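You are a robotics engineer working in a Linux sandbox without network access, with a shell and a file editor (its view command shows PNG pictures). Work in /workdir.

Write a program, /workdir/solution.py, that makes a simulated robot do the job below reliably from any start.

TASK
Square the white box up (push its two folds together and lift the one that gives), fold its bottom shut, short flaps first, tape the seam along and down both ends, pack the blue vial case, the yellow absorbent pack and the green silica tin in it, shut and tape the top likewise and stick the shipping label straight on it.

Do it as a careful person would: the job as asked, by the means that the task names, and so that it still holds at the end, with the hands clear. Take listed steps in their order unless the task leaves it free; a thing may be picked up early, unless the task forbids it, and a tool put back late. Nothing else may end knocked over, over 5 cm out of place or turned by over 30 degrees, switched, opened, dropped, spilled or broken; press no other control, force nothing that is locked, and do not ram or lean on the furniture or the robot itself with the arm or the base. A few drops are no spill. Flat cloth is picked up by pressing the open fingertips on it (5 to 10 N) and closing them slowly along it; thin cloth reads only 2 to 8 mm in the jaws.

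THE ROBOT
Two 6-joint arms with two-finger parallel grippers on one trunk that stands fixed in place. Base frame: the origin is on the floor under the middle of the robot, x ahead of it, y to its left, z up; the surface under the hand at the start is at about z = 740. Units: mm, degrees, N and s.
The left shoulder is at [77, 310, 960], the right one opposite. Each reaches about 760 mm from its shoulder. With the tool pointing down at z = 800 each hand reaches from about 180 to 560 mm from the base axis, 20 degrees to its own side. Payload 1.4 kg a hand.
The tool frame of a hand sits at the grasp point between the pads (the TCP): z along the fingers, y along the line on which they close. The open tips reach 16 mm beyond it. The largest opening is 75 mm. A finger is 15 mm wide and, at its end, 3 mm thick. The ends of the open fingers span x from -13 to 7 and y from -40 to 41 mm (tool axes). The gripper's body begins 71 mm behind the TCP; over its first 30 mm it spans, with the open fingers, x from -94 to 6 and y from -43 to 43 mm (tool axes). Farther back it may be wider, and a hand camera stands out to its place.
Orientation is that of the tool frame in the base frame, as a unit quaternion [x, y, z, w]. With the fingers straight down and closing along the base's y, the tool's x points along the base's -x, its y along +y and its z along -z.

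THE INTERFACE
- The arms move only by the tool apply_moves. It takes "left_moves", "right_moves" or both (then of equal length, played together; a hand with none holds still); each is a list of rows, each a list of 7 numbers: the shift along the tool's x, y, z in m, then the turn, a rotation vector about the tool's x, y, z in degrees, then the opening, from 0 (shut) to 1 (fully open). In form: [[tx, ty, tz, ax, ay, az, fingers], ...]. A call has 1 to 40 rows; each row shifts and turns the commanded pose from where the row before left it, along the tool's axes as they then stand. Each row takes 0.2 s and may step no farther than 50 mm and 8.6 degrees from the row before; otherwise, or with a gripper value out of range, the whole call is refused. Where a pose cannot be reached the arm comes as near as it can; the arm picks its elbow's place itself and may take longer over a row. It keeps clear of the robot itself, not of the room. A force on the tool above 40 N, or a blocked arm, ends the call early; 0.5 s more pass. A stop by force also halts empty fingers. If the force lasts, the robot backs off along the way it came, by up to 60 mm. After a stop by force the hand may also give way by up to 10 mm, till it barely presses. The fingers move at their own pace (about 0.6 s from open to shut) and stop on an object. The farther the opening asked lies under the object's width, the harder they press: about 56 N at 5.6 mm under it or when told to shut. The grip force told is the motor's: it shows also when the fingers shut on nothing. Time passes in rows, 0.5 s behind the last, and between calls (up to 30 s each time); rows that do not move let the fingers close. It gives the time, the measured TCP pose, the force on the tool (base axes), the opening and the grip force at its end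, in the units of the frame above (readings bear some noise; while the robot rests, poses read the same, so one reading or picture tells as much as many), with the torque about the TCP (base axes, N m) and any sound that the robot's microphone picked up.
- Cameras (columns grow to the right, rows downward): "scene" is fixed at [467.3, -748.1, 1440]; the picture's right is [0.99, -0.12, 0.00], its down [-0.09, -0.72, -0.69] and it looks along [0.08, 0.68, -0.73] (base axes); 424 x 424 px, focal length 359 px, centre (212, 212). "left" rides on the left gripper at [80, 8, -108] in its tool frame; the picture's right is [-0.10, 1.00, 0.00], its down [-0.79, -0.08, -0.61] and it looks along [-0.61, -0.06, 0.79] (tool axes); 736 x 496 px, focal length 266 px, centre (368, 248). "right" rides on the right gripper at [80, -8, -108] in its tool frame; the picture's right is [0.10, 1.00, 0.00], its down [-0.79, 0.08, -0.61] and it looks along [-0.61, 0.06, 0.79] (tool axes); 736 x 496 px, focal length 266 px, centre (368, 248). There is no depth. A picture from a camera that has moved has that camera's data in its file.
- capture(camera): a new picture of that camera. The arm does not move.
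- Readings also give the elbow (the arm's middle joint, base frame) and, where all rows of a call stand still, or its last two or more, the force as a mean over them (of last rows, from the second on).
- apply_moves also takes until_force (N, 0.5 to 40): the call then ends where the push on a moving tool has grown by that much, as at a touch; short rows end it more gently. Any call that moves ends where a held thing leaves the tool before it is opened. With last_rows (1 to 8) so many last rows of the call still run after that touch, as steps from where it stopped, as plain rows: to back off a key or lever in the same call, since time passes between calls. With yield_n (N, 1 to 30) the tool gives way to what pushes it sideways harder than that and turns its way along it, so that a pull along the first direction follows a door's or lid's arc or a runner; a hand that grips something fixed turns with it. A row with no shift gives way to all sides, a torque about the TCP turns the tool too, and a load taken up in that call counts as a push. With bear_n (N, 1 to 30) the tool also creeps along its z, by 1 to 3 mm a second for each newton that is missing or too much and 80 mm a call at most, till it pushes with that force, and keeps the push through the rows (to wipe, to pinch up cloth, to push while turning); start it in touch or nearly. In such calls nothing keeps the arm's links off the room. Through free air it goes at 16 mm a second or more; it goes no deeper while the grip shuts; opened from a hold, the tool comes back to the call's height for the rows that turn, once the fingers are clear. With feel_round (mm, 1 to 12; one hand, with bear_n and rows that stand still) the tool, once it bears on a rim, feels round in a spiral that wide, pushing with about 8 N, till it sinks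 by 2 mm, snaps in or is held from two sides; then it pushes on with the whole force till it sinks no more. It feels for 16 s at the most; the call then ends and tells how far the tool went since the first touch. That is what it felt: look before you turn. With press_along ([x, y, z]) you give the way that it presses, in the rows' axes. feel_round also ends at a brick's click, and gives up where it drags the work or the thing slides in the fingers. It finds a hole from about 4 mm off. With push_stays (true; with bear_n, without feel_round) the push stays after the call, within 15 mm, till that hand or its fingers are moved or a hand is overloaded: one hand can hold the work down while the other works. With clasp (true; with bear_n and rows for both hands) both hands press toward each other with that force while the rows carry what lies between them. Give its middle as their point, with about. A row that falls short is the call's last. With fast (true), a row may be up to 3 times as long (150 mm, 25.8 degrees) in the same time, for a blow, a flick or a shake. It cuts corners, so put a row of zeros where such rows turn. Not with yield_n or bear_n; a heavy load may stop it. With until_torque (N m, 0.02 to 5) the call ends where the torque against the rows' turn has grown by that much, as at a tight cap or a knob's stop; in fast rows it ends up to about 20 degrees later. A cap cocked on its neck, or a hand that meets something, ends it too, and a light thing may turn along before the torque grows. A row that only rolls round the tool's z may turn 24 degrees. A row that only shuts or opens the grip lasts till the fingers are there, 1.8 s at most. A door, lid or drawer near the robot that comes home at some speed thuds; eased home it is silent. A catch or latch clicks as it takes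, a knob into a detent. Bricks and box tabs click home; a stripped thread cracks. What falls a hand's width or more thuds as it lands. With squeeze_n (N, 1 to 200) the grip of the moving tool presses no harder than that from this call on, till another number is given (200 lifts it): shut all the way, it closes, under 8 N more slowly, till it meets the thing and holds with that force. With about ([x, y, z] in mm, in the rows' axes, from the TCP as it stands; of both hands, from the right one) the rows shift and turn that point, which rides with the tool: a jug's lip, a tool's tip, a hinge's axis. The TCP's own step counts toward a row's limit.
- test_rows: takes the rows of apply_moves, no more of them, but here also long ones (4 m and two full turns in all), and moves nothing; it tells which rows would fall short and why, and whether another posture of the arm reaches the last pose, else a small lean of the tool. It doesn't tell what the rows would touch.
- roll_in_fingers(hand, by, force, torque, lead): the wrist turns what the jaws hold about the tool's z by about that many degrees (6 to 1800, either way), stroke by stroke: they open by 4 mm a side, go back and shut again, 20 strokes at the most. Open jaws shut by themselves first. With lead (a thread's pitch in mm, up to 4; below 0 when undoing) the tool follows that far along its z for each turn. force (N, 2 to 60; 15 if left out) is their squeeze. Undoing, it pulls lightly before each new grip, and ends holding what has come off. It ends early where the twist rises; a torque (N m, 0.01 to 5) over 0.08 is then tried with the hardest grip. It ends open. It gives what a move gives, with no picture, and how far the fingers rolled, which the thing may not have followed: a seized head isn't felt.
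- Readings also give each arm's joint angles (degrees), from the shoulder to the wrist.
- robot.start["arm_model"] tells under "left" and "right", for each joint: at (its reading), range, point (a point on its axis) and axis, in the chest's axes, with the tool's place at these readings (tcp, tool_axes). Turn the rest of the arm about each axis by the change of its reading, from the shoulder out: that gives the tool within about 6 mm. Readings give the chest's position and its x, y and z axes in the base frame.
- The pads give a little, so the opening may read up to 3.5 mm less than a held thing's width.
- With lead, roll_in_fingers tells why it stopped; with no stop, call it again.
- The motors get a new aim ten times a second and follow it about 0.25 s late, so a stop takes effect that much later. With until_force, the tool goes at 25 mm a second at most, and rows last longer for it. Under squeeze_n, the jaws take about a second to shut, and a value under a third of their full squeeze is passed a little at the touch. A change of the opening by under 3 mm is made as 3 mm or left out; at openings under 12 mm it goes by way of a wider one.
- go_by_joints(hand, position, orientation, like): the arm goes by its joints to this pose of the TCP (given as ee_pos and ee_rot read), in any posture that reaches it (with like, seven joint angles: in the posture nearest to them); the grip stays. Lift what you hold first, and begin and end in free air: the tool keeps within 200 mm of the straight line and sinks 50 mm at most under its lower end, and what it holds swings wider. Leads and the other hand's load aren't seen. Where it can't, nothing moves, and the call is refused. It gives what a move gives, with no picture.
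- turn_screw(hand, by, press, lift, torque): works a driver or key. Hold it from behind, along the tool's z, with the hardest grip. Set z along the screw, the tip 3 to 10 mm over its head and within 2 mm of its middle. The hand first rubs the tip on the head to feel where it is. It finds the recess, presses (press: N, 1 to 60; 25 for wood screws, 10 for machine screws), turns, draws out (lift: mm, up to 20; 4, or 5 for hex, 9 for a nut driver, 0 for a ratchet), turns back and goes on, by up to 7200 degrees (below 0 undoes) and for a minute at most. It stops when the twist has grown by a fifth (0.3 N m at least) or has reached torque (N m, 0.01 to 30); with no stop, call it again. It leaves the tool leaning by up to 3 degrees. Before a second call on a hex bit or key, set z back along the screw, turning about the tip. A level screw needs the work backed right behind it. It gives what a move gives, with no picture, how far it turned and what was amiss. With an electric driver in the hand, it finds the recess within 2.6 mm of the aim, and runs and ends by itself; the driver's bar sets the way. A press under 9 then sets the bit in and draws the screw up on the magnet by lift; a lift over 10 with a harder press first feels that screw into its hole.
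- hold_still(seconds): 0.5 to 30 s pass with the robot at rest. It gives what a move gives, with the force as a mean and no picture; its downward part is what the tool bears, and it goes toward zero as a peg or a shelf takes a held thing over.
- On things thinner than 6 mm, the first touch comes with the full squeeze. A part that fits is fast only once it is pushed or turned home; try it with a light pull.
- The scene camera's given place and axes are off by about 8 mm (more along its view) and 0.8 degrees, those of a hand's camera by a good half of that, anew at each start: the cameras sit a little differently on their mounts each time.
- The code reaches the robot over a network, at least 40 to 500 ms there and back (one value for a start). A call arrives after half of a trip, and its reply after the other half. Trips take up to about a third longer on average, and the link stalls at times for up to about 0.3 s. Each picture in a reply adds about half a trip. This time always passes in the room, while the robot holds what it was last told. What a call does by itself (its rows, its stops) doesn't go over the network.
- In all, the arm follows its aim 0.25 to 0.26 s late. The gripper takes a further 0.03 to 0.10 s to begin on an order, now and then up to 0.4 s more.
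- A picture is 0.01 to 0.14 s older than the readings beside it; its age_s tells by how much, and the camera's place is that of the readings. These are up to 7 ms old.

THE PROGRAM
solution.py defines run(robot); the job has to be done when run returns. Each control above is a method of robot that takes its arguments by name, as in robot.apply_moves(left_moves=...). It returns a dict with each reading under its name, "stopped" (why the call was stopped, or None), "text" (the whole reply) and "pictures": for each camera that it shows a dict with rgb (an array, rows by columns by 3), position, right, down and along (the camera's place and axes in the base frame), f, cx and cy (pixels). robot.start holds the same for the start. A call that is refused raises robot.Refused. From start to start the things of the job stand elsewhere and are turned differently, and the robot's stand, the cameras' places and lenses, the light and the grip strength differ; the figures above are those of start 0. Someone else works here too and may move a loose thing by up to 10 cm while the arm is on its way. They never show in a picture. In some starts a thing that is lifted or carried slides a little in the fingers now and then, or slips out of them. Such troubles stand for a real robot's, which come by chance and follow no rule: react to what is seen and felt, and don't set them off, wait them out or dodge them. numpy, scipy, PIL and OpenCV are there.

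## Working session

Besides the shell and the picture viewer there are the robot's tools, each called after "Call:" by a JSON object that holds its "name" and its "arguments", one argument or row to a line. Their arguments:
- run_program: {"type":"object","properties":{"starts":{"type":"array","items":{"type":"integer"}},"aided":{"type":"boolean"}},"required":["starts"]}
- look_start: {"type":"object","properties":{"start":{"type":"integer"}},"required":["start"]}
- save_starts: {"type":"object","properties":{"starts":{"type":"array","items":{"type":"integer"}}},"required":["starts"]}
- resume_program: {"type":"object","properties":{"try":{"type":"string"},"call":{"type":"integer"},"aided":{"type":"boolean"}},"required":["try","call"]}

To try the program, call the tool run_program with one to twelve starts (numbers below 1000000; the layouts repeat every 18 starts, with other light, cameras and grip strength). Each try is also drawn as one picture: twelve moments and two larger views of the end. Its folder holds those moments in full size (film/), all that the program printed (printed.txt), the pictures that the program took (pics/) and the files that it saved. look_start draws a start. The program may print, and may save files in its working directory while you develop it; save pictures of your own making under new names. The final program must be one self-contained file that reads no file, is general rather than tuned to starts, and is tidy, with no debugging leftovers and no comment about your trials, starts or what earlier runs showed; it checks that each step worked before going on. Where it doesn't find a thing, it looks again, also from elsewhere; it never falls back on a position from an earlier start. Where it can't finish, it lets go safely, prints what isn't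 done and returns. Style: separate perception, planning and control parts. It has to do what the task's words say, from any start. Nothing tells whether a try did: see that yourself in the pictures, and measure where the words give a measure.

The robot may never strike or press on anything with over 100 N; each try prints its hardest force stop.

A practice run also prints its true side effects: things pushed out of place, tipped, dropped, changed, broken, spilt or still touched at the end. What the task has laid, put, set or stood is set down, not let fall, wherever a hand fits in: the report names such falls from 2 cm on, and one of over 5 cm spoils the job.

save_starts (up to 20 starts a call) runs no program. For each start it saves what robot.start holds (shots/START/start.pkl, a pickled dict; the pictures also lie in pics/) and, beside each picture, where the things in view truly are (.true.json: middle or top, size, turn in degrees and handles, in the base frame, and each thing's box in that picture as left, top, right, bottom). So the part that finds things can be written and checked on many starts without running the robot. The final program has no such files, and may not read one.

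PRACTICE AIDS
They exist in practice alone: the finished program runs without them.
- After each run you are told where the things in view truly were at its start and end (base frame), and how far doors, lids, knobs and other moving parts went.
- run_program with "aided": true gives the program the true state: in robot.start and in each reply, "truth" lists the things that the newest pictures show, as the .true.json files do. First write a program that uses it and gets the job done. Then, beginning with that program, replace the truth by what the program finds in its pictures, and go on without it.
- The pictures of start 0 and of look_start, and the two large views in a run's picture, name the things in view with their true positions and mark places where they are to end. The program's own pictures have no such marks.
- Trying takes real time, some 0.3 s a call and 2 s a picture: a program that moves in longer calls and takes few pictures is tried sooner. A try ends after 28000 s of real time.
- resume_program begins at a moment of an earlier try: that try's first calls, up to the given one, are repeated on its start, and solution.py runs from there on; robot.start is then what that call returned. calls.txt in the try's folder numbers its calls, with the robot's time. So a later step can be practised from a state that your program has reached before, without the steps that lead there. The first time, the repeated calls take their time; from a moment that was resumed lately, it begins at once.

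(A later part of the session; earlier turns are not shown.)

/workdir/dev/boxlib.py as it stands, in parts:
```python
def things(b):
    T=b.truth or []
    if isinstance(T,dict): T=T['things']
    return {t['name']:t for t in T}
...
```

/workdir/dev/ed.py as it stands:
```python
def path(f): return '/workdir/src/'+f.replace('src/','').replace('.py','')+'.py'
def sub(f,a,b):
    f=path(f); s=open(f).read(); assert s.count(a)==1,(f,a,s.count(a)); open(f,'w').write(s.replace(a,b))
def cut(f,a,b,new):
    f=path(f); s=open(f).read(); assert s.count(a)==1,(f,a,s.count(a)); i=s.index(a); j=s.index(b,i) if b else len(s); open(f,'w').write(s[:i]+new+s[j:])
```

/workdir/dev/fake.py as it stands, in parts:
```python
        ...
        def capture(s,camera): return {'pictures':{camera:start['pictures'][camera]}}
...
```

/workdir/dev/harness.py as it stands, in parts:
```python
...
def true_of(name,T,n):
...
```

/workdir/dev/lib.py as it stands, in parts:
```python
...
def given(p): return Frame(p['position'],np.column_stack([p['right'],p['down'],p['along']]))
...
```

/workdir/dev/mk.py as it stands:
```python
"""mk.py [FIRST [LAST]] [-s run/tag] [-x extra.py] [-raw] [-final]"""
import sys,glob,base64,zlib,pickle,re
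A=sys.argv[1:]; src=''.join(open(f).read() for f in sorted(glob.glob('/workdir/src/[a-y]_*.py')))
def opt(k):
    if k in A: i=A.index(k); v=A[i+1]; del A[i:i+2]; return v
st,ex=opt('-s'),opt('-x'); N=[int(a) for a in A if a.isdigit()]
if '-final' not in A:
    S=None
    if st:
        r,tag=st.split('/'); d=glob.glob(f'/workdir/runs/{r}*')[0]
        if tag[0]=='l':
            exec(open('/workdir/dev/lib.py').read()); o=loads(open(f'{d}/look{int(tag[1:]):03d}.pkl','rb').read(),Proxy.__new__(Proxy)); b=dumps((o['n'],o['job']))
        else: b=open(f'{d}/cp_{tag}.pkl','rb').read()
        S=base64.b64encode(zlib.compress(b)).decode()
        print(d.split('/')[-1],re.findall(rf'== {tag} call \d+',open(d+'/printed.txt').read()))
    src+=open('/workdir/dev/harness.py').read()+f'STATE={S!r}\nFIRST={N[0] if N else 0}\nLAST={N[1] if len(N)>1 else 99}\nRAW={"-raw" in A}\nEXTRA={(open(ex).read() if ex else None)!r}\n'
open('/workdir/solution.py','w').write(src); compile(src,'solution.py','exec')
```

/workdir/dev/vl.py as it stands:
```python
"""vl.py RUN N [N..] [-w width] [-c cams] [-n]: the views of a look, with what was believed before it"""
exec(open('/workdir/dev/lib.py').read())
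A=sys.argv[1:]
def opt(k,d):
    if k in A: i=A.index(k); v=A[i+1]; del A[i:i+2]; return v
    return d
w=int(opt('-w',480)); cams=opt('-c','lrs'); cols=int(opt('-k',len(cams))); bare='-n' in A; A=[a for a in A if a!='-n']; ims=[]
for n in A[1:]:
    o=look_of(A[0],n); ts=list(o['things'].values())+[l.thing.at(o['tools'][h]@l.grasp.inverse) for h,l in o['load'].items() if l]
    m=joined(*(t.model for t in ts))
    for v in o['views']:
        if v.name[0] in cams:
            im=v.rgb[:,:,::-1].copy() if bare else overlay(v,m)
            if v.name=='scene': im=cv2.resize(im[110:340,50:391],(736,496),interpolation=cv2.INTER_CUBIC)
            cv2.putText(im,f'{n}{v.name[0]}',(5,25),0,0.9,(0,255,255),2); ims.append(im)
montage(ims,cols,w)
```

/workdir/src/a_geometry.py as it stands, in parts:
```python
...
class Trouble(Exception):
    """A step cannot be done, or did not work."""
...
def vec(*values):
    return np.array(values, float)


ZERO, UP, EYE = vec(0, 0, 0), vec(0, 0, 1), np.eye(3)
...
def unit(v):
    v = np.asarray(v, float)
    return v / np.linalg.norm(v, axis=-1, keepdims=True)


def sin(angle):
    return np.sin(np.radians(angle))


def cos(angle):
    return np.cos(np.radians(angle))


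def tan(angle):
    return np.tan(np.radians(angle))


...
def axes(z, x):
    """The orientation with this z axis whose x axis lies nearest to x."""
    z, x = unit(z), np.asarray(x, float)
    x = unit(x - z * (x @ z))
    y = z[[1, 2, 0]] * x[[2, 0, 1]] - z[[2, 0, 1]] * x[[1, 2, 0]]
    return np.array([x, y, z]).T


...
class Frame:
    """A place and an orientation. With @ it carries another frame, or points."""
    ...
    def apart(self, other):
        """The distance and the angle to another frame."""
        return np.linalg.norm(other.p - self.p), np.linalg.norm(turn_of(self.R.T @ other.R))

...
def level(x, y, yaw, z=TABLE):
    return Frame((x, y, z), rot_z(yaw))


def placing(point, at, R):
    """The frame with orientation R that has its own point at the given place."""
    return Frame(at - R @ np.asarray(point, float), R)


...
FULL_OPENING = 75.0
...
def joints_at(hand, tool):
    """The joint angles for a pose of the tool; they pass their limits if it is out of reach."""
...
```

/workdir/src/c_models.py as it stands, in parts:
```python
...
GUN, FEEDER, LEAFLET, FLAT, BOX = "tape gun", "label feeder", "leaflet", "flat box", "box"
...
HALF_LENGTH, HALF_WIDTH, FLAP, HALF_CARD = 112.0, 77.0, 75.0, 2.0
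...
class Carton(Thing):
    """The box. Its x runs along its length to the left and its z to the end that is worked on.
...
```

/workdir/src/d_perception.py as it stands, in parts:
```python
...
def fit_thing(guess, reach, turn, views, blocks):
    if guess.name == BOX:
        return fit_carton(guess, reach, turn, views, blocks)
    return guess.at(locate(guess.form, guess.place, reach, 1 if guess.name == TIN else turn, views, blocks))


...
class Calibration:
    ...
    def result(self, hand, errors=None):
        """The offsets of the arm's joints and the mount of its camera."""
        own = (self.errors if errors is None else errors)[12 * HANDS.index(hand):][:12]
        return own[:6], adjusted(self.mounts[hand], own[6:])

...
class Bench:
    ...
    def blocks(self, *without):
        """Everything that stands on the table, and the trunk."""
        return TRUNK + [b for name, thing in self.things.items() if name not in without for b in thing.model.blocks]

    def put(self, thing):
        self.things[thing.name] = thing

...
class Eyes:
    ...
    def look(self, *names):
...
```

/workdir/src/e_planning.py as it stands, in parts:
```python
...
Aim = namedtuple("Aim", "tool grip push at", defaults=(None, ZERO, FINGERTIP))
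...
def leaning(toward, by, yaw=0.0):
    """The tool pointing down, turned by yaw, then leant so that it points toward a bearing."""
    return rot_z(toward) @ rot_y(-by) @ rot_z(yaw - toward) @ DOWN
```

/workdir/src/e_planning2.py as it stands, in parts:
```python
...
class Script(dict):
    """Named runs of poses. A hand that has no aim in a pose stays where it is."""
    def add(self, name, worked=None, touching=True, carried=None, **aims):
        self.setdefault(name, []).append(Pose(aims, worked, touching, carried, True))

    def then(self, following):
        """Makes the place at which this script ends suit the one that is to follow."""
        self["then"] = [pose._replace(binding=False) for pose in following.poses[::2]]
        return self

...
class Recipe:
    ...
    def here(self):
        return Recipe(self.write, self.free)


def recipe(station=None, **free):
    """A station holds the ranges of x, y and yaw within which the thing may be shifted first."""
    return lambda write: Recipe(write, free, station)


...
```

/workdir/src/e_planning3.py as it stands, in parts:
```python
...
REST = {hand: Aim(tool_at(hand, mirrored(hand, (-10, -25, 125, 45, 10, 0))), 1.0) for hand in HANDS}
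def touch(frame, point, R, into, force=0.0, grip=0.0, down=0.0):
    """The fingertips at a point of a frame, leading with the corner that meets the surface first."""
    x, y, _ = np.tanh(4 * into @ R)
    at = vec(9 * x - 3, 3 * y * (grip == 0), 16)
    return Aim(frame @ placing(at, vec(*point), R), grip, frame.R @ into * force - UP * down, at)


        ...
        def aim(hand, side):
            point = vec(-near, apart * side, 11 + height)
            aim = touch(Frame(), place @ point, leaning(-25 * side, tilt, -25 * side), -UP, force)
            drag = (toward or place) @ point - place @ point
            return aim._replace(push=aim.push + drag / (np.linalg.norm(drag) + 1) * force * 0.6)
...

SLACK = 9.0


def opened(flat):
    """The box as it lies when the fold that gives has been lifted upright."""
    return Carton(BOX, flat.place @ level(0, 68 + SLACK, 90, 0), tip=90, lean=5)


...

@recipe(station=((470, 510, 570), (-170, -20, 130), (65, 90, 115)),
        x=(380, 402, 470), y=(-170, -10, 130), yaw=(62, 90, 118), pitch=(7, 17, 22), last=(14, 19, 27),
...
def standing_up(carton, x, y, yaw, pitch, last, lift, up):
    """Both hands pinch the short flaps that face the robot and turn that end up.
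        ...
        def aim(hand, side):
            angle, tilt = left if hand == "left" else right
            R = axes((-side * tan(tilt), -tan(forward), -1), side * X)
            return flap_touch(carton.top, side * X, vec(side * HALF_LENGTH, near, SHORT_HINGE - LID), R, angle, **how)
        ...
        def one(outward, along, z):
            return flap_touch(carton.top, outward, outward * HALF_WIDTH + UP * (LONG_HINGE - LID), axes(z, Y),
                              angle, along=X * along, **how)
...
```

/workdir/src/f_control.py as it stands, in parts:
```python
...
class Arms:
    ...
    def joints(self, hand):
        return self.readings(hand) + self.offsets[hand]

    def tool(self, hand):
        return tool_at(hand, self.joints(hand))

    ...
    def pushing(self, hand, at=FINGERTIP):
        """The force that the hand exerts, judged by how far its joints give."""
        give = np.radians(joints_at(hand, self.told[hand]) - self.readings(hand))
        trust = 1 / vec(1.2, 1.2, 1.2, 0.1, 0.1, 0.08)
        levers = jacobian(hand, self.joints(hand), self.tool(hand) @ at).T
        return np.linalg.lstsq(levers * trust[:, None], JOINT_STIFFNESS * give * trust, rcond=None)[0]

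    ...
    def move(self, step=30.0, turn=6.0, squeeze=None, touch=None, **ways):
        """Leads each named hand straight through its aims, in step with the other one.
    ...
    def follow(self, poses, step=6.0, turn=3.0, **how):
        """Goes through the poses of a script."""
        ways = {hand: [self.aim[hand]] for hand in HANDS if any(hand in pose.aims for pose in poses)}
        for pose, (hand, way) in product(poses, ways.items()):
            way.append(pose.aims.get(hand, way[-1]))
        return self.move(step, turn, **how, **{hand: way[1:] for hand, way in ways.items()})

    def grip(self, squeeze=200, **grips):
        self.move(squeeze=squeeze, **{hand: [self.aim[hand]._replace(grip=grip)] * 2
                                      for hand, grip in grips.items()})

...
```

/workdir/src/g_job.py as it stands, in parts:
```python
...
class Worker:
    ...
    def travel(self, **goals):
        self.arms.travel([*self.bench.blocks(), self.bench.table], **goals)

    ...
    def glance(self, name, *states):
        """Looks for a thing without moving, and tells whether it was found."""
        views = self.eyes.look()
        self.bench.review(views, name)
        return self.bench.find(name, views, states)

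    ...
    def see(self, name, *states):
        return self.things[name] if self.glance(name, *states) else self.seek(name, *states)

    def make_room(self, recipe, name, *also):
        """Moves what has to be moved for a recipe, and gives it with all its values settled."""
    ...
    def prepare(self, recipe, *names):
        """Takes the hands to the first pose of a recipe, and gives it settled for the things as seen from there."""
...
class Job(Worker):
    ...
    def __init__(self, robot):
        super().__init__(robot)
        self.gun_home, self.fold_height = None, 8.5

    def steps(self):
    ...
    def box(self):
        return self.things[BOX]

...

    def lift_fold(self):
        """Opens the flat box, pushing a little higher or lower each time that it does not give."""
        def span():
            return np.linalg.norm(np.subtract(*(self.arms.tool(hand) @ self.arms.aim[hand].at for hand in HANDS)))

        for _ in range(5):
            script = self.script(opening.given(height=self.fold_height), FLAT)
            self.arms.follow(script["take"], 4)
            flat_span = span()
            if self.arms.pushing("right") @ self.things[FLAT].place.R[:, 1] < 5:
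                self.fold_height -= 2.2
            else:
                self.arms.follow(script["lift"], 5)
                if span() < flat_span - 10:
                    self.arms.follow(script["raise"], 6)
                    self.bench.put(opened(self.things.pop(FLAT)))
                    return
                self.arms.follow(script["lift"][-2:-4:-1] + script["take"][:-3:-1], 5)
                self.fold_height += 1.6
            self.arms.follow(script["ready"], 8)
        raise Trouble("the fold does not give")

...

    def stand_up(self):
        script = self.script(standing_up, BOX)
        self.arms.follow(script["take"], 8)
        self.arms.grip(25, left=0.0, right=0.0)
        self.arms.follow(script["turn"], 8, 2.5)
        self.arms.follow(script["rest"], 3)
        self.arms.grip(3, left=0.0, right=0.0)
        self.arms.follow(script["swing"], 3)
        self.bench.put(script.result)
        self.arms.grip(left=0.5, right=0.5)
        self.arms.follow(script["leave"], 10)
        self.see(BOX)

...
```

```bash
cd /workdir && grep -h "ask \[0 10 0\]\|ask \[0 3 0\]" runs/063*/moves.txt | cut -d'|' -f3 | head -12; cat > /tmp/p.py <<'E'
from ed import *
f='e_planning3'
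cut(f,"def opened(flat):","@recipe(station=((470, 510, 570)",'''FOLD_HINGE, FOLD_REACH = vec(0, SLACK - 35, 3.5), 150.0


def opened(flat, angle):
    """The box as it lies when the wall with the fold that gives stands at an angle."""
    return Carton(BOX, flat.place @ level(0, SLACK + 75 - HALF_WIDTH * cos(angle), 90, 0), tip=90, lean=90 - angle)


@recipe(station=((450, 500, 560), (-260, -100, 100), (-25, 0, 25)),
        left_toward=(-115, -90, -50), left_tilt=(20, 28, 36), right_lean=(15, 18, 26), right_forward=(5, 14, 30))
def opening(flat, height, left_toward, left_tilt, right_lean, right_forward):
    """One open finger of the right hand pushes its fold toward the other and carries it up by friction.

    It takes the walls well past square, so that they spring back to about square. The fold gives
    only if that finger is on the upper layer alone and the left hand's on the lower one.
    """
    def stop(force=0, down=6, back=0, raised=0):
        point = (0, 185 + SLACK + back, raised + 6 * sin(left_tilt))
        return touch(flat.place, point, leaning(left_toward, left_tilt), -Y, force, down=down)

    def finger(point, push=ZERO):
        R, tip = axes((tan(right_forward), tan(right_lean), -1), (-1, 0.15, 0)), vec(6, -FULL_OPENING / 2, 16)
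        return Aim(flat.place @ placing(tip, point, R), 1.0, flat.place.R @ push, tip)

    def beside(gap, height, push=ZERO):
        return finger(vec(0, SLACK - 185 - gap, height), push)

    def fold(angle, force, raised=0):
        inward = vec(0, cos(angle), -sin(angle))
        return finger(FOLD_HINGE - inward * FOLD_REACH + UP * raised, inward * force)

    script = Script()
    script.add("ready", flat.model, left=stop(0, 0, 0, 35), right=beside(SLACK + 14, 40))
    script.add("sound", flat.model, left=stop(0, 0), right=beside(SLACK + 14, 1))
    script.add("sound", left=stop(), right=beside(SLACK + 14, 1, -4 * UP))
    for gap, force in ((12, 0), (-6, 0), (0, 10)):
        script.add("take", left=stop(force), right=beside(gap, height, Y * force))
    for angle, force in ((9, 12), (9, 28), (16, 22), (28, 14), (45, 9)):
        script.add("lift", left=stop(force * cos(angle)), right=fold(angle, force))
    for angle in (60, 75, 90):
        script.add("raise", left=stop(9 * cos(angle), 3), right=fold(angle, 8))
    script.add("clear", opened(flat, 90).model, left=stop(0, 0, 10, 40))
    script.add("clear", opened(flat, 135).model, left=REST["left"])
    for angle in (105, 120, 132, 142):
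        script.add("over", right=fold(angle, 7))
    for angle, force, raised in ((128, 4, 0), (112, 2, 0), (96, 0, 0), (84, 0, 12), (84, 0, 35)):
        script.add("back", right=fold(angle, force, raised))
    script.result = opened(flat, 80)
    return script.then(standing_up(script.result, y=np.clip(script.result.place.p[1], -100, 60)))


''')
E
PYTHONPATH=dev python /tmp/p.py; cat > dev/x1.py <<'E'
A=JOB.arms
def wall():
    R_.capture(camera='scene'); T=R_.truth; return f"{T['white box right wall']['now']:.0f}/{T['white box']['tilt']}/{T['white box']['centre'][1]:.0f}"
def tipz(): return (A.tool('right')@A.aim['right'].at)[2]-740
JOB.bench.put(fit_thing(JOB.things[FLAT],20,8,JOB.eyes.look('left','right'),[])); flat=JOB.things[FLAT]
height=12.5; s=opening(flat,height=height)
A.follow(s['ready'],8); A.follow(s['sound'],4); z0=tipz()
for k in range(5):
    s=opening(flat,height=height); A.follow(s['take'],4); e=tipz()-z0-10.2; print(height,f'{z0:.1f} {e:.1f}',A.pushing('right'))
    if abs(e)<0.7: break
    A.follow(s['take'][-2::-1],5); height-=e
for name in ('lift','raise','clear','over','back'):
    o=[]
    for p in s[name]: A.follow([p],25 if name=='clear' else 5); o.append(wall())
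    print(name,o)
JOB.things.pop(FLAT); JOB.bench.put(s.result); JOB.see(BOX)
E
python dev/mk.py 1 1 -s 062/l82 -x dev/x1.py
```

```text
 r at [517 -288 746] off [-1.5 4.7 0. ] 1d ask [0 3 0] push [0 2 1] F [6 -1 -2] w 75.0
 r at [517 -288 746] off [-2.3 6.9 -0.2] 1d ask [0 10 0] push [0 8 1] F [-2 -7 -1] w 75.0
 r at [517 -288 762] off [-0.8 7.7 -0.6] 1d ask [0 10 0] push [0 8 3] F [2 -7 -3] w 75.0
 r at [517 -288 746] off [-3.2 7. 0.9] 1d ask [0 10 0] push [0 8 -1] F [-2 -7 0] w 75.0
 r at [516 -278 749] off [-1.4 2.1 1.5] 1d ask [0 3 0] push [1 3 -2] F [-4 -3 0] w 75.0
 r at [516 -278 749] off [-0.4 4.6 2.2] 1d ask [0 10 0] push [0 9 -2] F [2 -8 3] w 75.0
 r at [516 -278 765] off [-0.5 5.4 -0.3] 1d ask [0 10 0] push [0 9 2] F [1 -8 -1] w 75.0
 r at [516 -278 749] off [-0.3 4.4 2.5] 1d ask [0 10 0] push [0 10 -3] F [-1 -8 1] w 75.0
 r at [517 -271 751] off [-2.1 10.1 2.4] 2d ask [0 3 0] push [1 1 -2] F [1 -2 1] w 74.9
 r at [517 -271 751] off [-4. 31. 5.5] 7d ask [0 10 0] push [0 1 -1] F [-1 -1 -1] w 74.9
 r at [517 -271 767] off [-2.5 31.8 4. ] 7d ask [0 10 0] push [0 0 2] F [0 -1 -1] w 74.9
 r at [517 -271 751] off [-3.4 34.4 7.6] 8d ask [0 10 0] push [0 0 -3] F [-2 1 2] w 74.9
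062_start4 []
```

Call:
{"name": "resume_program", "arguments": {
  "try": "062_start4",
  "call": 82,
  "aided": true
}}

```text
start 4: the program ran to its end; ended at 187 s after 46 calls; force stops 0; side effects: none; picture: runs/067_start4/film.png
truly, at the start (base frame, mm): white box middle [495.0, -25.0, 742.0], turned -90.0 degrees; blue vial case middle [490.0, 277.0, 759.0], turned 91.0 degrees; white box inside top [450.0, -25.0, 818.0], turned -90.0 degrees; yellow absorbent pack middle [490.0, 149.0, 755.0], turned -100.0 degrees; green silica tin middle [400.0, -365.0, 758.0], turned -90.0 degrees; shipping label middle [615.0, 240.0, 815.0], turned -90.0 degrees; white box back bottom flap middle [406.0, -175.0, 751.0], turned to 0.0 degrees (shut 90.0, open 0.0); white box right bottom flap middle [410.0, -210.0, 744.0], turned to -0.0 degrees (shut 90.0, open 0.0); white box front bottom flap middle [406.0, -25.0, 742.0], turned to 0.0 degrees (shut 90.0, open 0.0); white box left bottom flap middle [410.0, 10.0, 748.0], turned to 0.0 degrees (shut 90.0, open 0.0); white box back wall middle [495.0, -175.0, 751.0], turned to 178.0 degrees (shut 90.0, open 0.0); white box left wall middle [495.0, 10.0, 748.0], turned to 2.0 degrees (shut 90.0, open 0.0); white box right wall middle [495.0, -210.0, 744.0], turned to 2.0 degrees (shut 90.0, open 0.0); label feeder middle [641.0, 240.0, 777.0], turned -90.0 degrees; white box left top flap middle [580.0, 10.0, 748.0], turned to 0.0 degrees (shut 90.0, open 0.0); white box back top flap middle [584.0, -175.0, 751.0], turned to 0.0 degrees (shut 90.0, open 0.0)
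truly, at the end (base frame, mm): white box middle [518.0, -59.0, 742.0], turned -90.0 degrees; blue vial case middle [440.0, 450.0, 759.0], turned 92.0 degrees; white box inside top [473.0, -59.0, 818.0], turned -90.0 degrees; green silica tin middle [400.0, -365.0, 758.0], turned -90.0 degrees; shipping label middle [615.0, 240.0, 815.0], turned -90.0 degrees; white box back wall middle [518.0, -58.0, 895.0], turned to 89.8 degrees (shut 90.0, open 0.0); white box back top flap middle [606.0, -58.0, 895.0], turned to 0.0 degrees (shut 90.0, open 0.0); white box back bottom flap middle [429.0, -58.0, 895.0], turned to 0.0 degrees (shut 90.0, open 0.0); white box right wall middle [518.0, -170.0, 819.0], turned to 90.2 degrees (shut 90.0, open 0.0); white box right top flap middle [603.0, -170.0, 819.0], turned to -0.0 degrees (shut 90.0, open 0.0); white box right bottom flap middle [433.0, -170.0, 819.0], turned to -0.0 degrees (shut 90.0, open 0.0); white box left wall middle [517.0, 54.0, 819.0], turned to 90.2 degrees (shut 90.0, open 0.0); white box front top flap middle [606.0, -58.0, 742.0], turned to 0.0 degrees (shut 90.0, open 0.0); white box left top flap middle [602.0, 54.0, 819.0], turned to 0.0 degrees (shut 90.0, open 0.0); white box front bottom flap middle [429.0, -59.0, 742.0], turned to 0.0 degrees (shut 90.0, open 0.0); white box left bottom flap middle [432.0, 53.0, 819.0], turned to 0.0 degrees (shut 90.0, open 0.0)
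truly, parts that move: white box back bottom flap turns from 90 (shut) to 0 (open) degrees: 0 at the start, 0 to 0 on the way, 0 at the end; white box right bottom flap turns from 90 (shut) to 0 (open) degrees: -0 at the start, -0 to -0 on the way, -0 at the end; white box front bottom flap turns from 90 (shut) to 0 (open) degrees: 0 at the start, 0 to 0 on the way, 0 at the end; white box left bottom flap turns from 90 (shut) to 0 (open) degrees: 0 at the start, 0 to 0 on the way, 0 at the end; white box back wall turns from 90 (shut) to 0 (open) degrees: 178 at the start, 45 to 178 on the way, 89.8 at the end; white box left wall turns from 90 (shut) to 0 (open) degrees: 2 at the start, 2 to 135 on the way, 90.2 at the end; white box right wall turns from 90 (shut) to 0 (open) degrees: 2 at the start, 2 to 135 on the way, 90.2 at the end; white box left top flap turns from 90 (shut) to 0 (open) degrees: 0 at the start, 0 to 0 on the way, 0 at the end
12.5 1.4 0.6 [-0.9  8.6  2.7]
lift ['2/2/-34', '7/0/-34', '13/0/-35', '24/0/-35', '40/0/-35']
raise ['54/0/-36', '70/0/-36', '85/1/-36']
clear ['85/0/-36', '84/0/-35']
over ['106/0/-35', '122/0/-36', '135/0/-59', '135/0/-59']
back ['135/0/-59', '121/0/-59', '107/0/-59', '90/0/-59', '90/0/-59']
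  [128] box (519,-53,91) tip90 lean-1 [0,0,0,0] T (518,-58,90) z818 tip90 wall90  1s
== 1 call 128 t=186
```

```bash
cd /workdir && cat > /tmp/p.py <<'E'
from ed import *
f='e_planning3'
cut(f,"SLACK = 9.0","@recipe(station=((470, 510, 570)",'''SLACK, UPPER_LAYER = 8.0, 10.2


def lying(angle):
    """The place of the box in that of the flat box, when its short walls have come up by an angle."""
    return level(0, 75 - HALF_WIDTH * cos(angle), 90, 0)


@recipe(station=((450, 500, 560), (-260, -100, 100), (-25, 0, 25)),
        left_toward=(-115, -90, -50), left_tilt=(20, 28, 36), right_lean=(15, 18, 26), right_forward=(5, 14, 30))
def opening(box, height, left_toward, left_tilt, right_lean, right_forward):
    """One open finger of the right hand pushes its fold toward the other and carries it up by friction.

    It takes the walls well past square, so that they spring back to about square. The fold gives
    only if that finger is on the upper layer alone and the left hand's on the lower one.
    """
    start = 0 if box.name == FLAT else 90 - box.lean
    floor = (box.place @ lying(start).inverse if start else box.place) @ Frame(Y * SLACK)

    def raised_to(angle):
        return Carton(BOX, floor @ lying(angle), tip=90, lean=90 - angle)

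    def stop(force=0, down=6, back=0, raised=0):
        point = (0, 185 + back, raised + 6 * sin(left_tilt))
        return touch(floor, point, leaning(left_toward, left_tilt), -Y, force, down=down)

    def finger(angle, gap, z, push=ZERO):
        R, tip = axes((tan(right_forward), tan(right_lean), -1), (-1, 0.15, 0)), vec(6, -FULL_OPENING / 2, 16)
        point = vec(0, -35 - 150 * cos(angle) - gap, 150 * sin(angle) + z)
        return Aim(floor @ placing(tip, point, R), 1.0, floor.R @ push, tip)

    def fold(angle, force, raised=0):
        return finger(angle, 0, 3.5 + raised, vec(0, cos(angle), -sin(angle)) * force)

    script, away = Script(), SLACK + 14
    script.add("ready", box.model, left=stop(0, 0, 0, 35), right=finger(start, away, 40))
    script.add("sound", box.model, left=stop(0, 0), right=finger(start, away, min(height, 1)))
    script.add("sound", left=stop(), right=finger(start, away, min(height, 1), -4 * UP))
    for gap, force in ((12, 0), (-6, 0), (0, 10 * (start < 15))):
        script.add("take", left=stop(force), right=finger(start, gap, height, Y * force))
    for angle, force in ((9, 12), (9, 28), (16, 22), (28, 14), (45, 9), (60, 8), (75, 8), (90, 8)):
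        if angle > start:
            script.add("lift" if angle < 50 else "raise", left=stop(force * cos(angle)), right=fold(angle, force))
    script.add("clear", raised_to(90).model, left=stop(0, 0, 8, 0))
    script.add("clear", raised_to(90).model, left=stop(0, 0, 20, 40))
    script.add("rest", raised_to(135).model, left=REST["left"])
    for angle, force, raised in ((105, 7, 0), (120, 6, 0), (132, 5, 0), (141, 5, 0), (128, 4, 0), (112, 2, 0),
                                 (96, 0, 0), (84, 0, 12), (84, 0, 40)):
        script.add("over", right=fold(angle, force, raised))
    script.result = raised_to(85)
    return script.then(standing_up(script.result, y=np.clip(script.result.place.p[1], -100, 60)))


''')
f='g_job'
cut(f,"    def lift_fold(self):","    def stand_up(self):",'''    def tip_of(self, hand):
        return self.arms.tool(hand) @ self.arms.aim[hand].at

    def lift_fold(self):
        """Brings the fold of the flat box half way up, and gives the script by which that goes on."""
        recipe = self.prepare(opening.given(height=UPPER_LAYER), FLAT)
        flat, height, wanted = self.things[FLAT], UPPER_LAYER + 2, UPPER_LAYER
        self.arms.follow(recipe(flat)["sound"], 4)
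        table = self.tip_of("right")[2]
        for _ in range(9):
            script = recipe(flat, height=height)
            self.arms.follow(script["take"], 4)
            reached, span = self.tip_of("right")[2] - table, self.tip_of("left") - self.tip_of("right")
            if self.arms.pushing("right") @ unit(span) < 5:
                self.arms.move(8, left=script["take"][0].aims["left"], right=script["ready"][0].aims["right"])
                height, wanted = height - 3, wanted - 0.7
                continue
            if abs(reached - wanted) < 0.8:
                self.arms.follow(script["lift"], 5)
                if np.linalg.norm(self.tip_of("left") - self.tip_of("right")) < np.linalg.norm(span) - 9:
                    self.things.pop(FLAT)
                    return script
                self.arms.follow(script["lift"][-2:2:-1] + script["take"][-1:], 5)
                wanted += 1.0
            self.arms.follow(script["take"][-2::-1], 5)
            height += wanted - reached
        raise Trouble("the fold does not give")

    def square_up(self):
        if FLAT in self.things:
            script = self.lift_fold()
        else:
            script = self.script(opening.given(height=-6).here(), BOX)
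            self.arms.follow(script["sound"][:1] + script["take"] + script.get("lift", []), 4)
        self.bench.put(script.result)
        self.arms.follow(script["raise"] + script["clear"], 5)
        self.travel(left=REST["left"])
        self.arms.follow(script["over"], 6)
        if self.see(BOX, *(replace(self.box, lean=lean) for lean in (40, 75))).lean > 30:
            raise Trouble("the box has sprung back too far")

''')
sub(f,"        self.gun_home, self.fold_height = None, 8.5\n","        self.gun_home = None\n")
E
PYTHONPATH=dev python /tmp/p.py; python dev/mk.py 1 4 -s 062/l82
```

```text
062_start4 []
```

Call:
{"name": "resume_program", "arguments": {
  "try": "062_start4",
  "call": 82,
  "aided": true
}}

```text
start 4: the program ran to its end; ended at 234 s after 38 calls; force stops 1, the hardest at 42 N; side effects: parcel left bottom is still touched; parcel right bottom is still touched; picture: runs/068_start4/film.png
truly, at the start (base frame, mm): white box middle [495.0, -25.0, 742.0], turned -90.0 degrees; blue vial case middle [490.0, 277.0, 759.0], turned 91.0 degrees; white box inside top [450.0, -25.0, 818.0], turned -90.0 degrees; yellow absorbent pack middle [490.0, 149.0, 755.0], turned -100.0 degrees; green silica tin middle [400.0, -365.0, 758.0], turned -90.0 degrees; shipping label middle [615.0, 240.0, 815.0], turned -90.0 degrees; white box back bottom flap middle [406.0, -175.0, 751.0], turned to 0.0 degrees (shut 90.0, open 0.0); white box right bottom flap middle [410.0, -210.0, 744.0], turned to -0.0 degrees (shut 90.0, open 0.0); white box front bottom flap middle [406.0, -25.0, 742.0], turned to 0.0 degrees (shut 90.0, open 0.0); white box left bottom flap middle [410.0, 10.0, 748.0], turned to 0.0 degrees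 (shut 90.0, open 0.0); white box back wall middle [495.0, -175.0, 751.0], turned to 178.0 degrees (shut 90.0, open 0.0); white box left wall middle [495.0, 10.0, 748.0], turned to 2.0 degrees (shut 90.0, open 0.0); white box right wall middle [495.0, -210.0, 744.0], turned to 2.0 degrees (shut 90.0, open 0.0); label feeder middle [641.0, 240.0, 777.0], turned -90.0 degrees; white box left top flap middle [580.0, 10.0, 748.0], turned to 0.0 degrees (shut 90.0, open 0.0); white box back top flap middle [584.0, -175.0, 751.0], turned to 0.0 degrees (shut 90.0, open 0.0)
truly, at the end (base frame, mm): white box middle [418.0, -11.0, 866.0], turned -93.0 degrees; blue vial case middle [440.0, 450.0, 759.0], turned 92.0 degrees; white box inside top [494.0, -15.0, 911.0], turned -93.0 degrees; yellow absorbent pack middle [382.0, 564.0, 755.0], turned -84.0 degrees; green silica tin middle [400.0, -365.0, 758.0], turned -90.0 degrees; white box left bottom flap middle [499.0, 88.0, 951.0], turned to 3.0 degrees (shut 90.0, open 0.0); white box right bottom flap middle [489.0, -132.0, 951.0], turned to 1.6 degrees (shut 90.0, open 0.0); white box left wall middle [499.0, 90.0, 866.0], turned to 84.8 degrees (shut 90.0, open 0.0); white box right wall middle [489.0, -133.0, 866.0], turned to 84.8 degrees (shut 90.0, open 0.0); white box back bottom flap middle [563.0, -31.0, 954.0], turned to 10.3 degrees (shut 90.0, open 0.0); white box front bottom flap middle [417.0, -11.0, 955.0], turned to -1.4 degrees (shut 90.0, open 0.0); white box back wall middle [570.0, -32.0, 866.0], turned to 95.2 degrees (shut 90.0, open 0.0); white box left top flap middle [499.0, 89.0, 781.0], turned to 1.4 degrees (shut 90.0, open 0.0); white box right top flap middle [488.0, -134.0, 781.0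], turned to -1.3 degrees (shut 90.0, open 0.0); white box back top flap middle [566.0, -31.0, 778.0], turned to 5.8 degrees (shut 90.0, open 0.0); white box front top flap middle [414.0, -11.0, 778.0], turned to -4.8 degrees (shut 90.0, open 0.0)
truly, parts that move: white box back bottom flap turns from 90 (shut) to 0 (open) degrees: 0 at the start, -0.2 to 14.6 on the way, 10.3 at the end; white box right bottom flap turns from 90 (shut) to 0 (open) degrees: -0 at the start, -1.9 to 1.9 on the way, 1.6 at the end; white box front bottom flap turns from 90 (shut) to 0 (open) degrees: 0 at the start, -1.5 to 0.2 on the way, -1.4 at the end; white box left bottom flap turns from 90 (shut) to 0 (open) degrees: 0 at the start, -0.7 to 3 on the way, 3 at the end; white box back wall turns from 90 (shut) to 0 (open) degrees: 178 at the start, 66 to 178 on the way, 95.2 at the end; white box left wall turns from 90 (shut) to 0 (open) degrees: 2 at the start, 2 to 114 on the way, 84.8 at the end; white box right wall turns from 90 (shut) to 0 (open) degrees: 2 at the start, 2 to 92.1 on the way, 84.8 at the end; white box left top flap turns from 90 (shut) to 0 (open) degrees: 0 at the start, 0 to 2.1 on the way, 1.4 at the end
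== 1 call 82 t=0
   square the box up
 opening  w2.7 1s  
  [86] l case (433,454,-89) T (440,450,92) z759 1s
  [86] at box (524,-113,-1) T (518,-117,-2) 0s
  [97] box (523,-59,88) tip90 lean6 [0,0,0,0] T (522,-65,87) z818 tip90 wall82  2s
== 2 call 97 t=177
   stand the box on end
 standing_up  w1.9 2s  
  [101] box (528,-61,89) tip90 lean7 [0,0,0,0] T (522,-65,87) z818 tip90 wall82  1s
  [113] box (474,-19,89) tip0 lean2 [0,0,0,0] T (474,-22,88) z866 tip180 wall85 bb10 1s
== 3 call 113 t=219
   fold the bottom's short flaps in
 folding_short  w0.5 0s  
  [117] box (473,-18,90) tip0 lean4 [0,0,0,0] T (474,-22,88) z866 tip180 wall85 bb10 1s
  [120] heard None stopped stopped in row 19 (right hand): the force on the tool passed its limit at 42 N (the readings are from after the stop); the commanded pose is now the measured one
ERR Trouble('a move was stopped: stopped in row 19 (right hand): the force on the tool passed its limit at 42 N (the readings are from after the stop); the commanded pose is now the measured one') ['fold_short:2164', 'follow:1836', 'move:1828']
== err call 120 t=234
```

```bash
cd /workdir && export OMP_NUM_THREADS=1 && tail -22 $(dev/last)/moves.txt | cut -c1-230; python dev/vl.py 068 117 -w 600 -c lrs -k 3; python - <<'E'
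import cv2,glob,numpy as np
d=sorted(glob.glob('/workdir/runs/068*/film/*'))
a=cv2.imread('/workdir/v/a.png'); ims=[cv2.resize(cv2.imread(f)[:,120:520],(450,450)) for f in d[-4:]]; print(d[-4:])
cv2.imwrite('/workdir/v/a.png',np.vstack([a,np.hstack(ims)]))
E
```

```text
83 prepare 2r | l at [525 84 777] off [-1.7 -0. -1.8] 1d ask [0 0 0] push [1 0 2] F [-2 1 0] w 0.0 | r at [528 -278 794] off [-0.7 0.7 -0.2] 1d ask [0 0 0] push [-1 0 1] F [-1 0 0] w 74.9
87 prepare 1r | l at [526 83 777] off [-2. -0.8 -1.2] 0d ask [0 0 0] push [0 1 2] F [3 -1 -1] w 0.0 | r at [531 -279 794] off [-0.9 0.5 0.7] 0d ask [0 0 0] push [-1 0 0] F [-4 1 1] w 74.9
88 lift_fold 12r | l at [528 80 743] off [-1.2 -1.3 1.3] 0d ask [0 0 -6] push [1 -1 -7] F [-4 2 9] w 0.0 | r at [520 -312 741] off [-1.9 -0.5 0.3] 0d ask [0 0 -4] push [0 0 -5] F [-1 1 6] w 74.8
89 lift_fold 13r | l at [528 80 743] off [-1.6 -5.6 2.8] 1d ask [0 -10 -6] push [0 -9 -6] F [0 11 10] w 0.0 | r at [520 -290 752] off [-2.3 7.8 -1.3] 1d ask [0 10 0] push [0 8 3] F [0 -7 -2] w 75.0
90 lift_fold 29r | l at [528 80 743] off [-1.2 -3.9 2.3] 1d ask [0 -6 -6] push [1 -6 -7] F [0 6 8] w 0.0 | r at [521 -246 850] off [-3.7 -1.1 -6.5] 1d ask [0 6 -6] push [0 5 2] F [-3 -5 1] w 75.0
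91 square_up 35r | l at [529 100 783] off [-0.4 -2.8 -1.2] 1d ask [0 0 0] push [1 2 2] F [1 0 -2] w 0.0 | r at [524 -140 894] off [-4.3 -11. -0.2] 3d ask [0 0 -8] push [0 3 -10] F [-3 -5 12] w 74.9
92 square_up 25r | l at [319 222 984] off [0.6 -1.2 2.7] 0d ask [0 0 0] push [3 -1 -5] F [2 1 2] w 75.0
94 square_up 55r | r at [523 -156 933] off [-0.7 0.9 -0.4] 1d ask [0 0 0] push [-1 0 1] F [-8 -1 -3] w 74.9
98 prepare 29r | l at [391 56 845] off [-0.7 -0.5 1.1] 0d ask [0 0 0] push [6 -1 -2] F [-2 0 2] w 45.0 | r at [382 -167 845] off [-1.7 0.7 -0.7] 1d ask [0 0 0] push [9 1 -4] F [-2 0 2] w 44.9
102 prepare 1r | l at [394 52 845] off [0.1 -1.7 2. ] 0d ask [0 0 0] push [4 0 -1] F [0 1 0] w 45.0 | r at [388 -171 845] off [-1.3 0.7 -1. ] 0d ask [0 0 0] push [5 0 -2] F [0 0 -4] w 44.9
103 stand_up 10r | l at [462 51 830] off [0.2 -1.4 3. ] 0d ask [0 0 0] push [5 -1 -2] F [-3 1 1] w 45.0 | r at [456 -173 830] off [-1.5 0.5 1. ] 0d ask [0 0 0] push [12 1 -7] F [-1 0 2] w 44.9
104 stand_up 2r | l at [462 51 830] off [0.6 -2.2 1.5] 0d ask [0 0 0] push [0 0 0] F [-1 0 0] w 2.9 | r at [456 -173 830] off [-0.9 4.2 -0.1] 1d ask [0 0 0] push [5 0 -3] F [1 0 -1] w 2.9
105 stand_up 37r | l at [325 109 966] off [32.2 -5.5 6.6] 8d ask [0 0 0] push [-8 -2 -13] F [-3 3 8] w 2.9 | r at [325 -115 966] off [32.7 -2.3 7.7] 9d ask [0 0 0] push [-8 4 -16] F [4 -4 18] w 3.0
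106 stand_up 4r | l at [325 109 955] off [29.8 -4.3 11.5] 8d ask [0 0 0] push [-6 -3 -23] F [-2 2 20] w 3.0 | r at [325 -115 955] off [29.3 -3.1 11.9] 9d ask [0 0 0] push [-7 5 -25] F [4 -2 30] w 3.0
107 stand_up 2r | l at [325 109 955] off [20.4 -4.3 8.9] 5d ask [0 0 0] push [-5 -2 -18] F [-2 3 16] w 3.5 | r at [325 -115 955] off [21.9 -2.1 9.7] 7d ask [0 0 0] push [-6 4 -21] F [-2 -2 24] w 3.8
108 stand_up 30r | l at [409 109 933] off [0.3 -3.5 5.3] 1d ask [0 0 0] push [0 1 -8] F [-3 0 4] w 3.5 | r at [410 -115 933] off [-1.3 -3.3 5.9] 2d ask [0 0 0] push [-1 2 -9] F [-4 -3 5] w 3.5
109 stand_up 2r | l at [409 109 933] off [1.2 -2.8 2.3] 1d ask [0 0 0] push [0 1 -4] F [-3 1 -1] w 37.4 | r at [410 -115 933] off [-0.3 0.9 2.9] 1d ask [0 0 0] push [0 1 -5] F [-1 -1 2] w 37.4
110 stand_up 7r | l at [413 109 1003] off [-0.3 -1.2 0.2] 1d ask [0 0 0] push [1 0 0] F [3 -2 1] w 37.4 | r at [414 -115 1003] off [-1.6 2.6 -0.1] 1d ask [0 0 0] push [1 0 0] F [-1 -1 -2] w 37.4
114 prepare 18r | l at [485 131 1013] off [1.8 -0.6 1.7] 0d ask [0 0 0] push [0 -1 -1] F [-4 1 -2] w 0.0 | r at [481 -170 1013] off [-0. 1.3 1.2] 1d ask [0 0 0] push [0 0 -1] F [-6 0 -3] w 0.0
118 prepare 1r | l at [483 133 1013] off [0.4 -0.9 0.4] 0d ask [0 0 0] push [0 0 0] F [4 -1 2] w 0.0 | r at [482 -169 1013] off [0.1 0.8 1.4] 0d ask [0 0 0] push [0 1 -1] F [-6 -1 -4] w 0.0
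119 fold_short 5r | l at [482 116 970] off [-0.2 -1.2 1.5] 0d ask [0 0 0] push [1 -1 -1] F [4 0 0] w 0.0 | r at [481 -152 970] off [-1.6 1.6 -0.7] 0d ask [0 0 0] push [0 0 1] F [3 0 2] w 0.0
120 fold_short 29r | l at [482 49 878] off [30. 67.6 80.1] 18d ask [0 0 0] push [0 0 0] F [-2 5 5] w 0.0 | r at [481 -85 878] off [29.7 -66.7 79.7] 18d ask [0 0 0] push [0 0 0] F [-2 -6 6] w 0.0
['/workdir/runs/068_start4/film/08_206s.png', '/workdir/runs/068_start4/film/09_220s.png', '/workdir/runs/068_start4/film/10_226s.png', '/workdir/runs/068_start4/film/11_234s.png']
```

View /workdir/v/a.png

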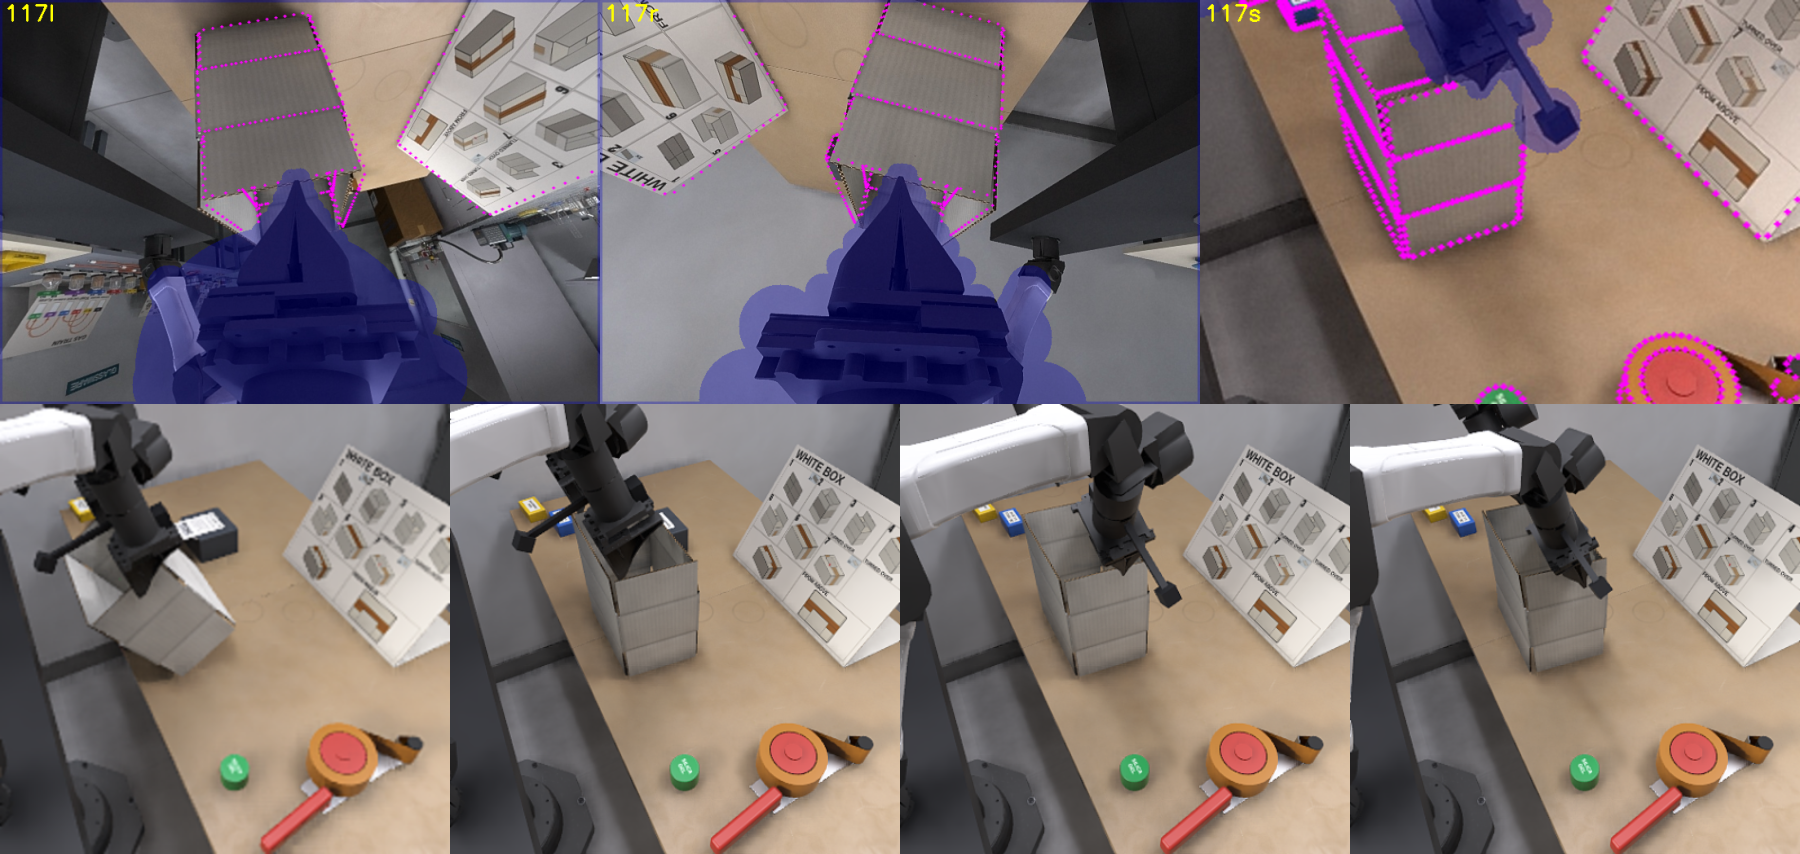

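```bash
cd /workdir && cat > dev/x1.py <<'E'
A=JOB.arms
JOB.glance(BOX)
rec=JOB.make_room(standing_up,BOX); s=rec(JOB.box); print({k:round(float(v)) for k,v in rec.write.keywords.items()})
A.follow(s['ready']+s['take'],8); A.grip(25,left=0.0,right=0.0)
for p in s['turn']:
    A.follow([p],8,2.5); R_.capture(camera='scene'); c=p.worked.blocks[-1].frame
    t=A.tool('right'); a=A.aim['right'].tool
    print('plan',c.p,f'{np.degrees(np.arccos(c.R[2,2])):.0f}','T',true_of(BOX,R_.truth,R_.n),'off',t.p-a.p,f'{t.apart(a)[1]:.0f}',joints_at('right',a).round(),A.joints('right').round())
E
python dev/mk.py 2 2 -s 068/l101 -x dev/x1.py
```

```text
068_start4 []
```

Call:
{"name": "resume_program", "arguments": {
  "try": "068_start4",
  "call": 101,
  "aided": true
}}

```text
start 4: the program ran to its end; ended at 214 s after 19 calls; force stops 0; side effects: parcel left bottom is still touched; parcel right bottom is still touched; parcel back bottom is still touched; picture: runs/069_start4/film.png
truly, at the start (base frame, mm): white box middle [495.0, -25.0, 742.0], turned -90.0 degrees; blue vial case middle [490.0, 277.0, 759.0], turned 91.0 degrees; white box inside top [450.0, -25.0, 818.0], turned -90.0 degrees; yellow absorbent pack middle [490.0, 149.0, 755.0], turned -100.0 degrees; green silica tin middle [400.0, -365.0, 758.0], turned -90.0 degrees; shipping label middle [615.0, 240.0, 815.0], turned -90.0 degrees; white box back bottom flap middle [406.0, -175.0, 751.0], turned to 0.0 degrees (shut 90.0, open 0.0); white box right bottom flap middle [410.0, -210.0, 744.0], turned to -0.0 degrees (shut 90.0, open 0.0); white box front bottom flap middle [406.0, -25.0, 742.0], turned to 0.0 degrees (shut 90.0, open 0.0); white box left bottom flap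 middle [410.0, 10.0, 748.0], turned to 0.0 degrees (shut 90.0, open 0.0); white box back wall middle [495.0, -175.0, 751.0], turned to 178.0 degrees (shut 90.0, open 0.0); white box left wall middle [495.0, 10.0, 748.0], turned to 2.0 degrees (shut 90.0, open 0.0); white box right wall middle [495.0, -210.0, 744.0], turned to 2.0 degrees (shut 90.0, open 0.0); label feeder middle [641.0, 240.0, 777.0], turned -90.0 degrees; white box left top flap middle [580.0, 10.0, 748.0], turned to 0.0 degrees (shut 90.0, open 0.0); white box back top flap middle [584.0, -175.0, 751.0], turned to 0.0 degrees (shut 90.0, open 0.0)
truly, at the end (base frame, mm): white box middle [335.0, -13.0, 842.0], turned -92.0 degrees; white box inside top [377.0, -15.0, 920.0], turned -92.0 degrees; yellow absorbent pack middle [382.0, 564.0, 755.0], turned -84.0 degrees; green silica tin middle [400.0, -365.0, 758.0], turned -90.0 degrees; shipping label middle [615.0, 240.0, 815.0], turned -90.0 degrees; white box left bottom flap middle [359.0, 101.0, 954.0], turned to 0.9 degrees (shut 90.0, open 0.0); white box right bottom flap middle [352.0, -121.0, 954.0], turned to 1.3 degrees (shut 90.0, open 0.0); white box left wall middle [404.0, 100.0, 882.0], turned to 92.8 degrees (shut 90.0, open 0.0); white box right wall middle [397.0, -123.0, 882.0], turned to 92.8 degrees (shut 90.0, open 0.0); white box back bottom flap middle [419.0, -8.0, 998.0], turned to 0.2 degrees (shut 90.0, open 0.0); white box front bottom flap middle [289.0, -12.0, 917.0], turned to 0.4 degrees (shut 90.0, open 0.0); white box back wall middle [466.0, -10.0, 922.0], turned to 87.2 degrees (shut 90.0, open 0.0); white box right top flap middle [442.0, -126.0, 810.0], turned to -1.7 degrees (shut 90.0, open 0.0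); white box left top flap middle [448.0, 98.0, 810.0], turned to 1.7 degrees (shut 90.0, open 0.0); white box back top flap middle [512.0, -11.0, 847.0], turned to 0.0 degrees (shut 90.0, open 0.0); white box front top flap middle [387.0, -15.0, 770.0], turned to 9.1 degrees (shut 90.0, open 0.0)
truly, parts that move: white box back bottom flap turns from 90 (shut) to 0 (open) degrees: 0 at the start, 0 to 0.2 on the way, 0.2 at the end; white box right bottom flap turns from 90 (shut) to 0 (open) degrees: -0 at the start, -1.9 to 1.3 on the way, 1.3 at the end; white box front bottom flap turns from 90 (shut) to 0 (open) degrees: 0 at the start, 0 to 0.4 on the way, 0.4 at the end; white box left bottom flap turns from 90 (shut) to 0 (open) degrees: 0 at the start, -0.4 to 1 on the way, 0.9 at the end; white box back wall turns from 90 (shut) to 0 (open) degrees: 178 at the start, 66 to 178 on the way, 87.2 at the end; white box left wall turns from 90 (shut) to 0 (open) degrees: 2 at the start, 2 to 114 on the way, 92.8 at the end; white box right wall turns from 90 (shut) to 0 (open) degrees: 2 at the start, 2 to 114 on the way, 92.8 at the end; white box left top flap turns from 90 (shut) to 0 (open) degrees: 0 at the start, 0 to 1.7 on the way, 1.7 at the end
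  [104] box (529,-60,88) tip90 lean8 [0,0,0,0] T (522,-65,87) z818 tip90 wall82  2s
 standing_up  w1.6 2s  
{'x': 393, 'y': -3, 'yaw': 90, 'pitch': 18, 'last': 21, 'lift': 45, 'up': 14}
plan [528.6 -59.7 864. ] 90 T (548,-68,86) z859 tip91 wall90  off [-2.   2.8 -1.9] 1 [ 30.  13. 151. -53.  30.  11.] [ 30.  13. 151. -53.  29.  11.]
plan [497.5 -50.3 881.9] 79 T (518,-58,87) z871 tip102 wall90  off [-1.6  2.3 -1.9] 0 [ 31.  -2. 143. -16.  28.  18.] [ 32.  -2. 143. -17.  28.  18.]
plan [466.3 -40.9 895.8] 67 T (486,-48,87) z879 tip113 wall91  off [-1.5  1.4 -2.1] 0 [ 32.  -6. 130.  12.  25.  23.] [ 33.  -6. 130.  12.  25.  24.]
plan [435.2 -31.4 904.8] 56 T (453,-38,87) z885 tip124 wall91  off [-1.7  0.5 -0.3] 0 [ 33.  -4. 116.  34.  20.  28.] [ 33.  -4. 117.  34.  20.  28.]
plan [404.  -22.  908.4] 44 T (420,-27,87) z886 tip135 wall91  off [-0.5  0.3  0.1] 1 [ 33.   2. 104.  52.  14.  30.] [ 33.   2. 104.  51.  15.  31.]
plan [372.9 -12.6 906.2] 33 T (396,-17,87) z882 tip144 wall91 ft8 off [5.8 0.6 1.7] 2 [32.  9. 93. 65.  8. 31.] [32.  9. 93. 64.  9. 31.]
plan [341.7  -3.2 898.1] 21 T (400,-12,87) z882 tip148 wall93 ft9 off [28.9 -1.9  6.3] 9 [32. 17. 85. 76.  2. 31.] [32. 16. 84. 70.  8. 30.]
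== 2 call 120 t=214
```

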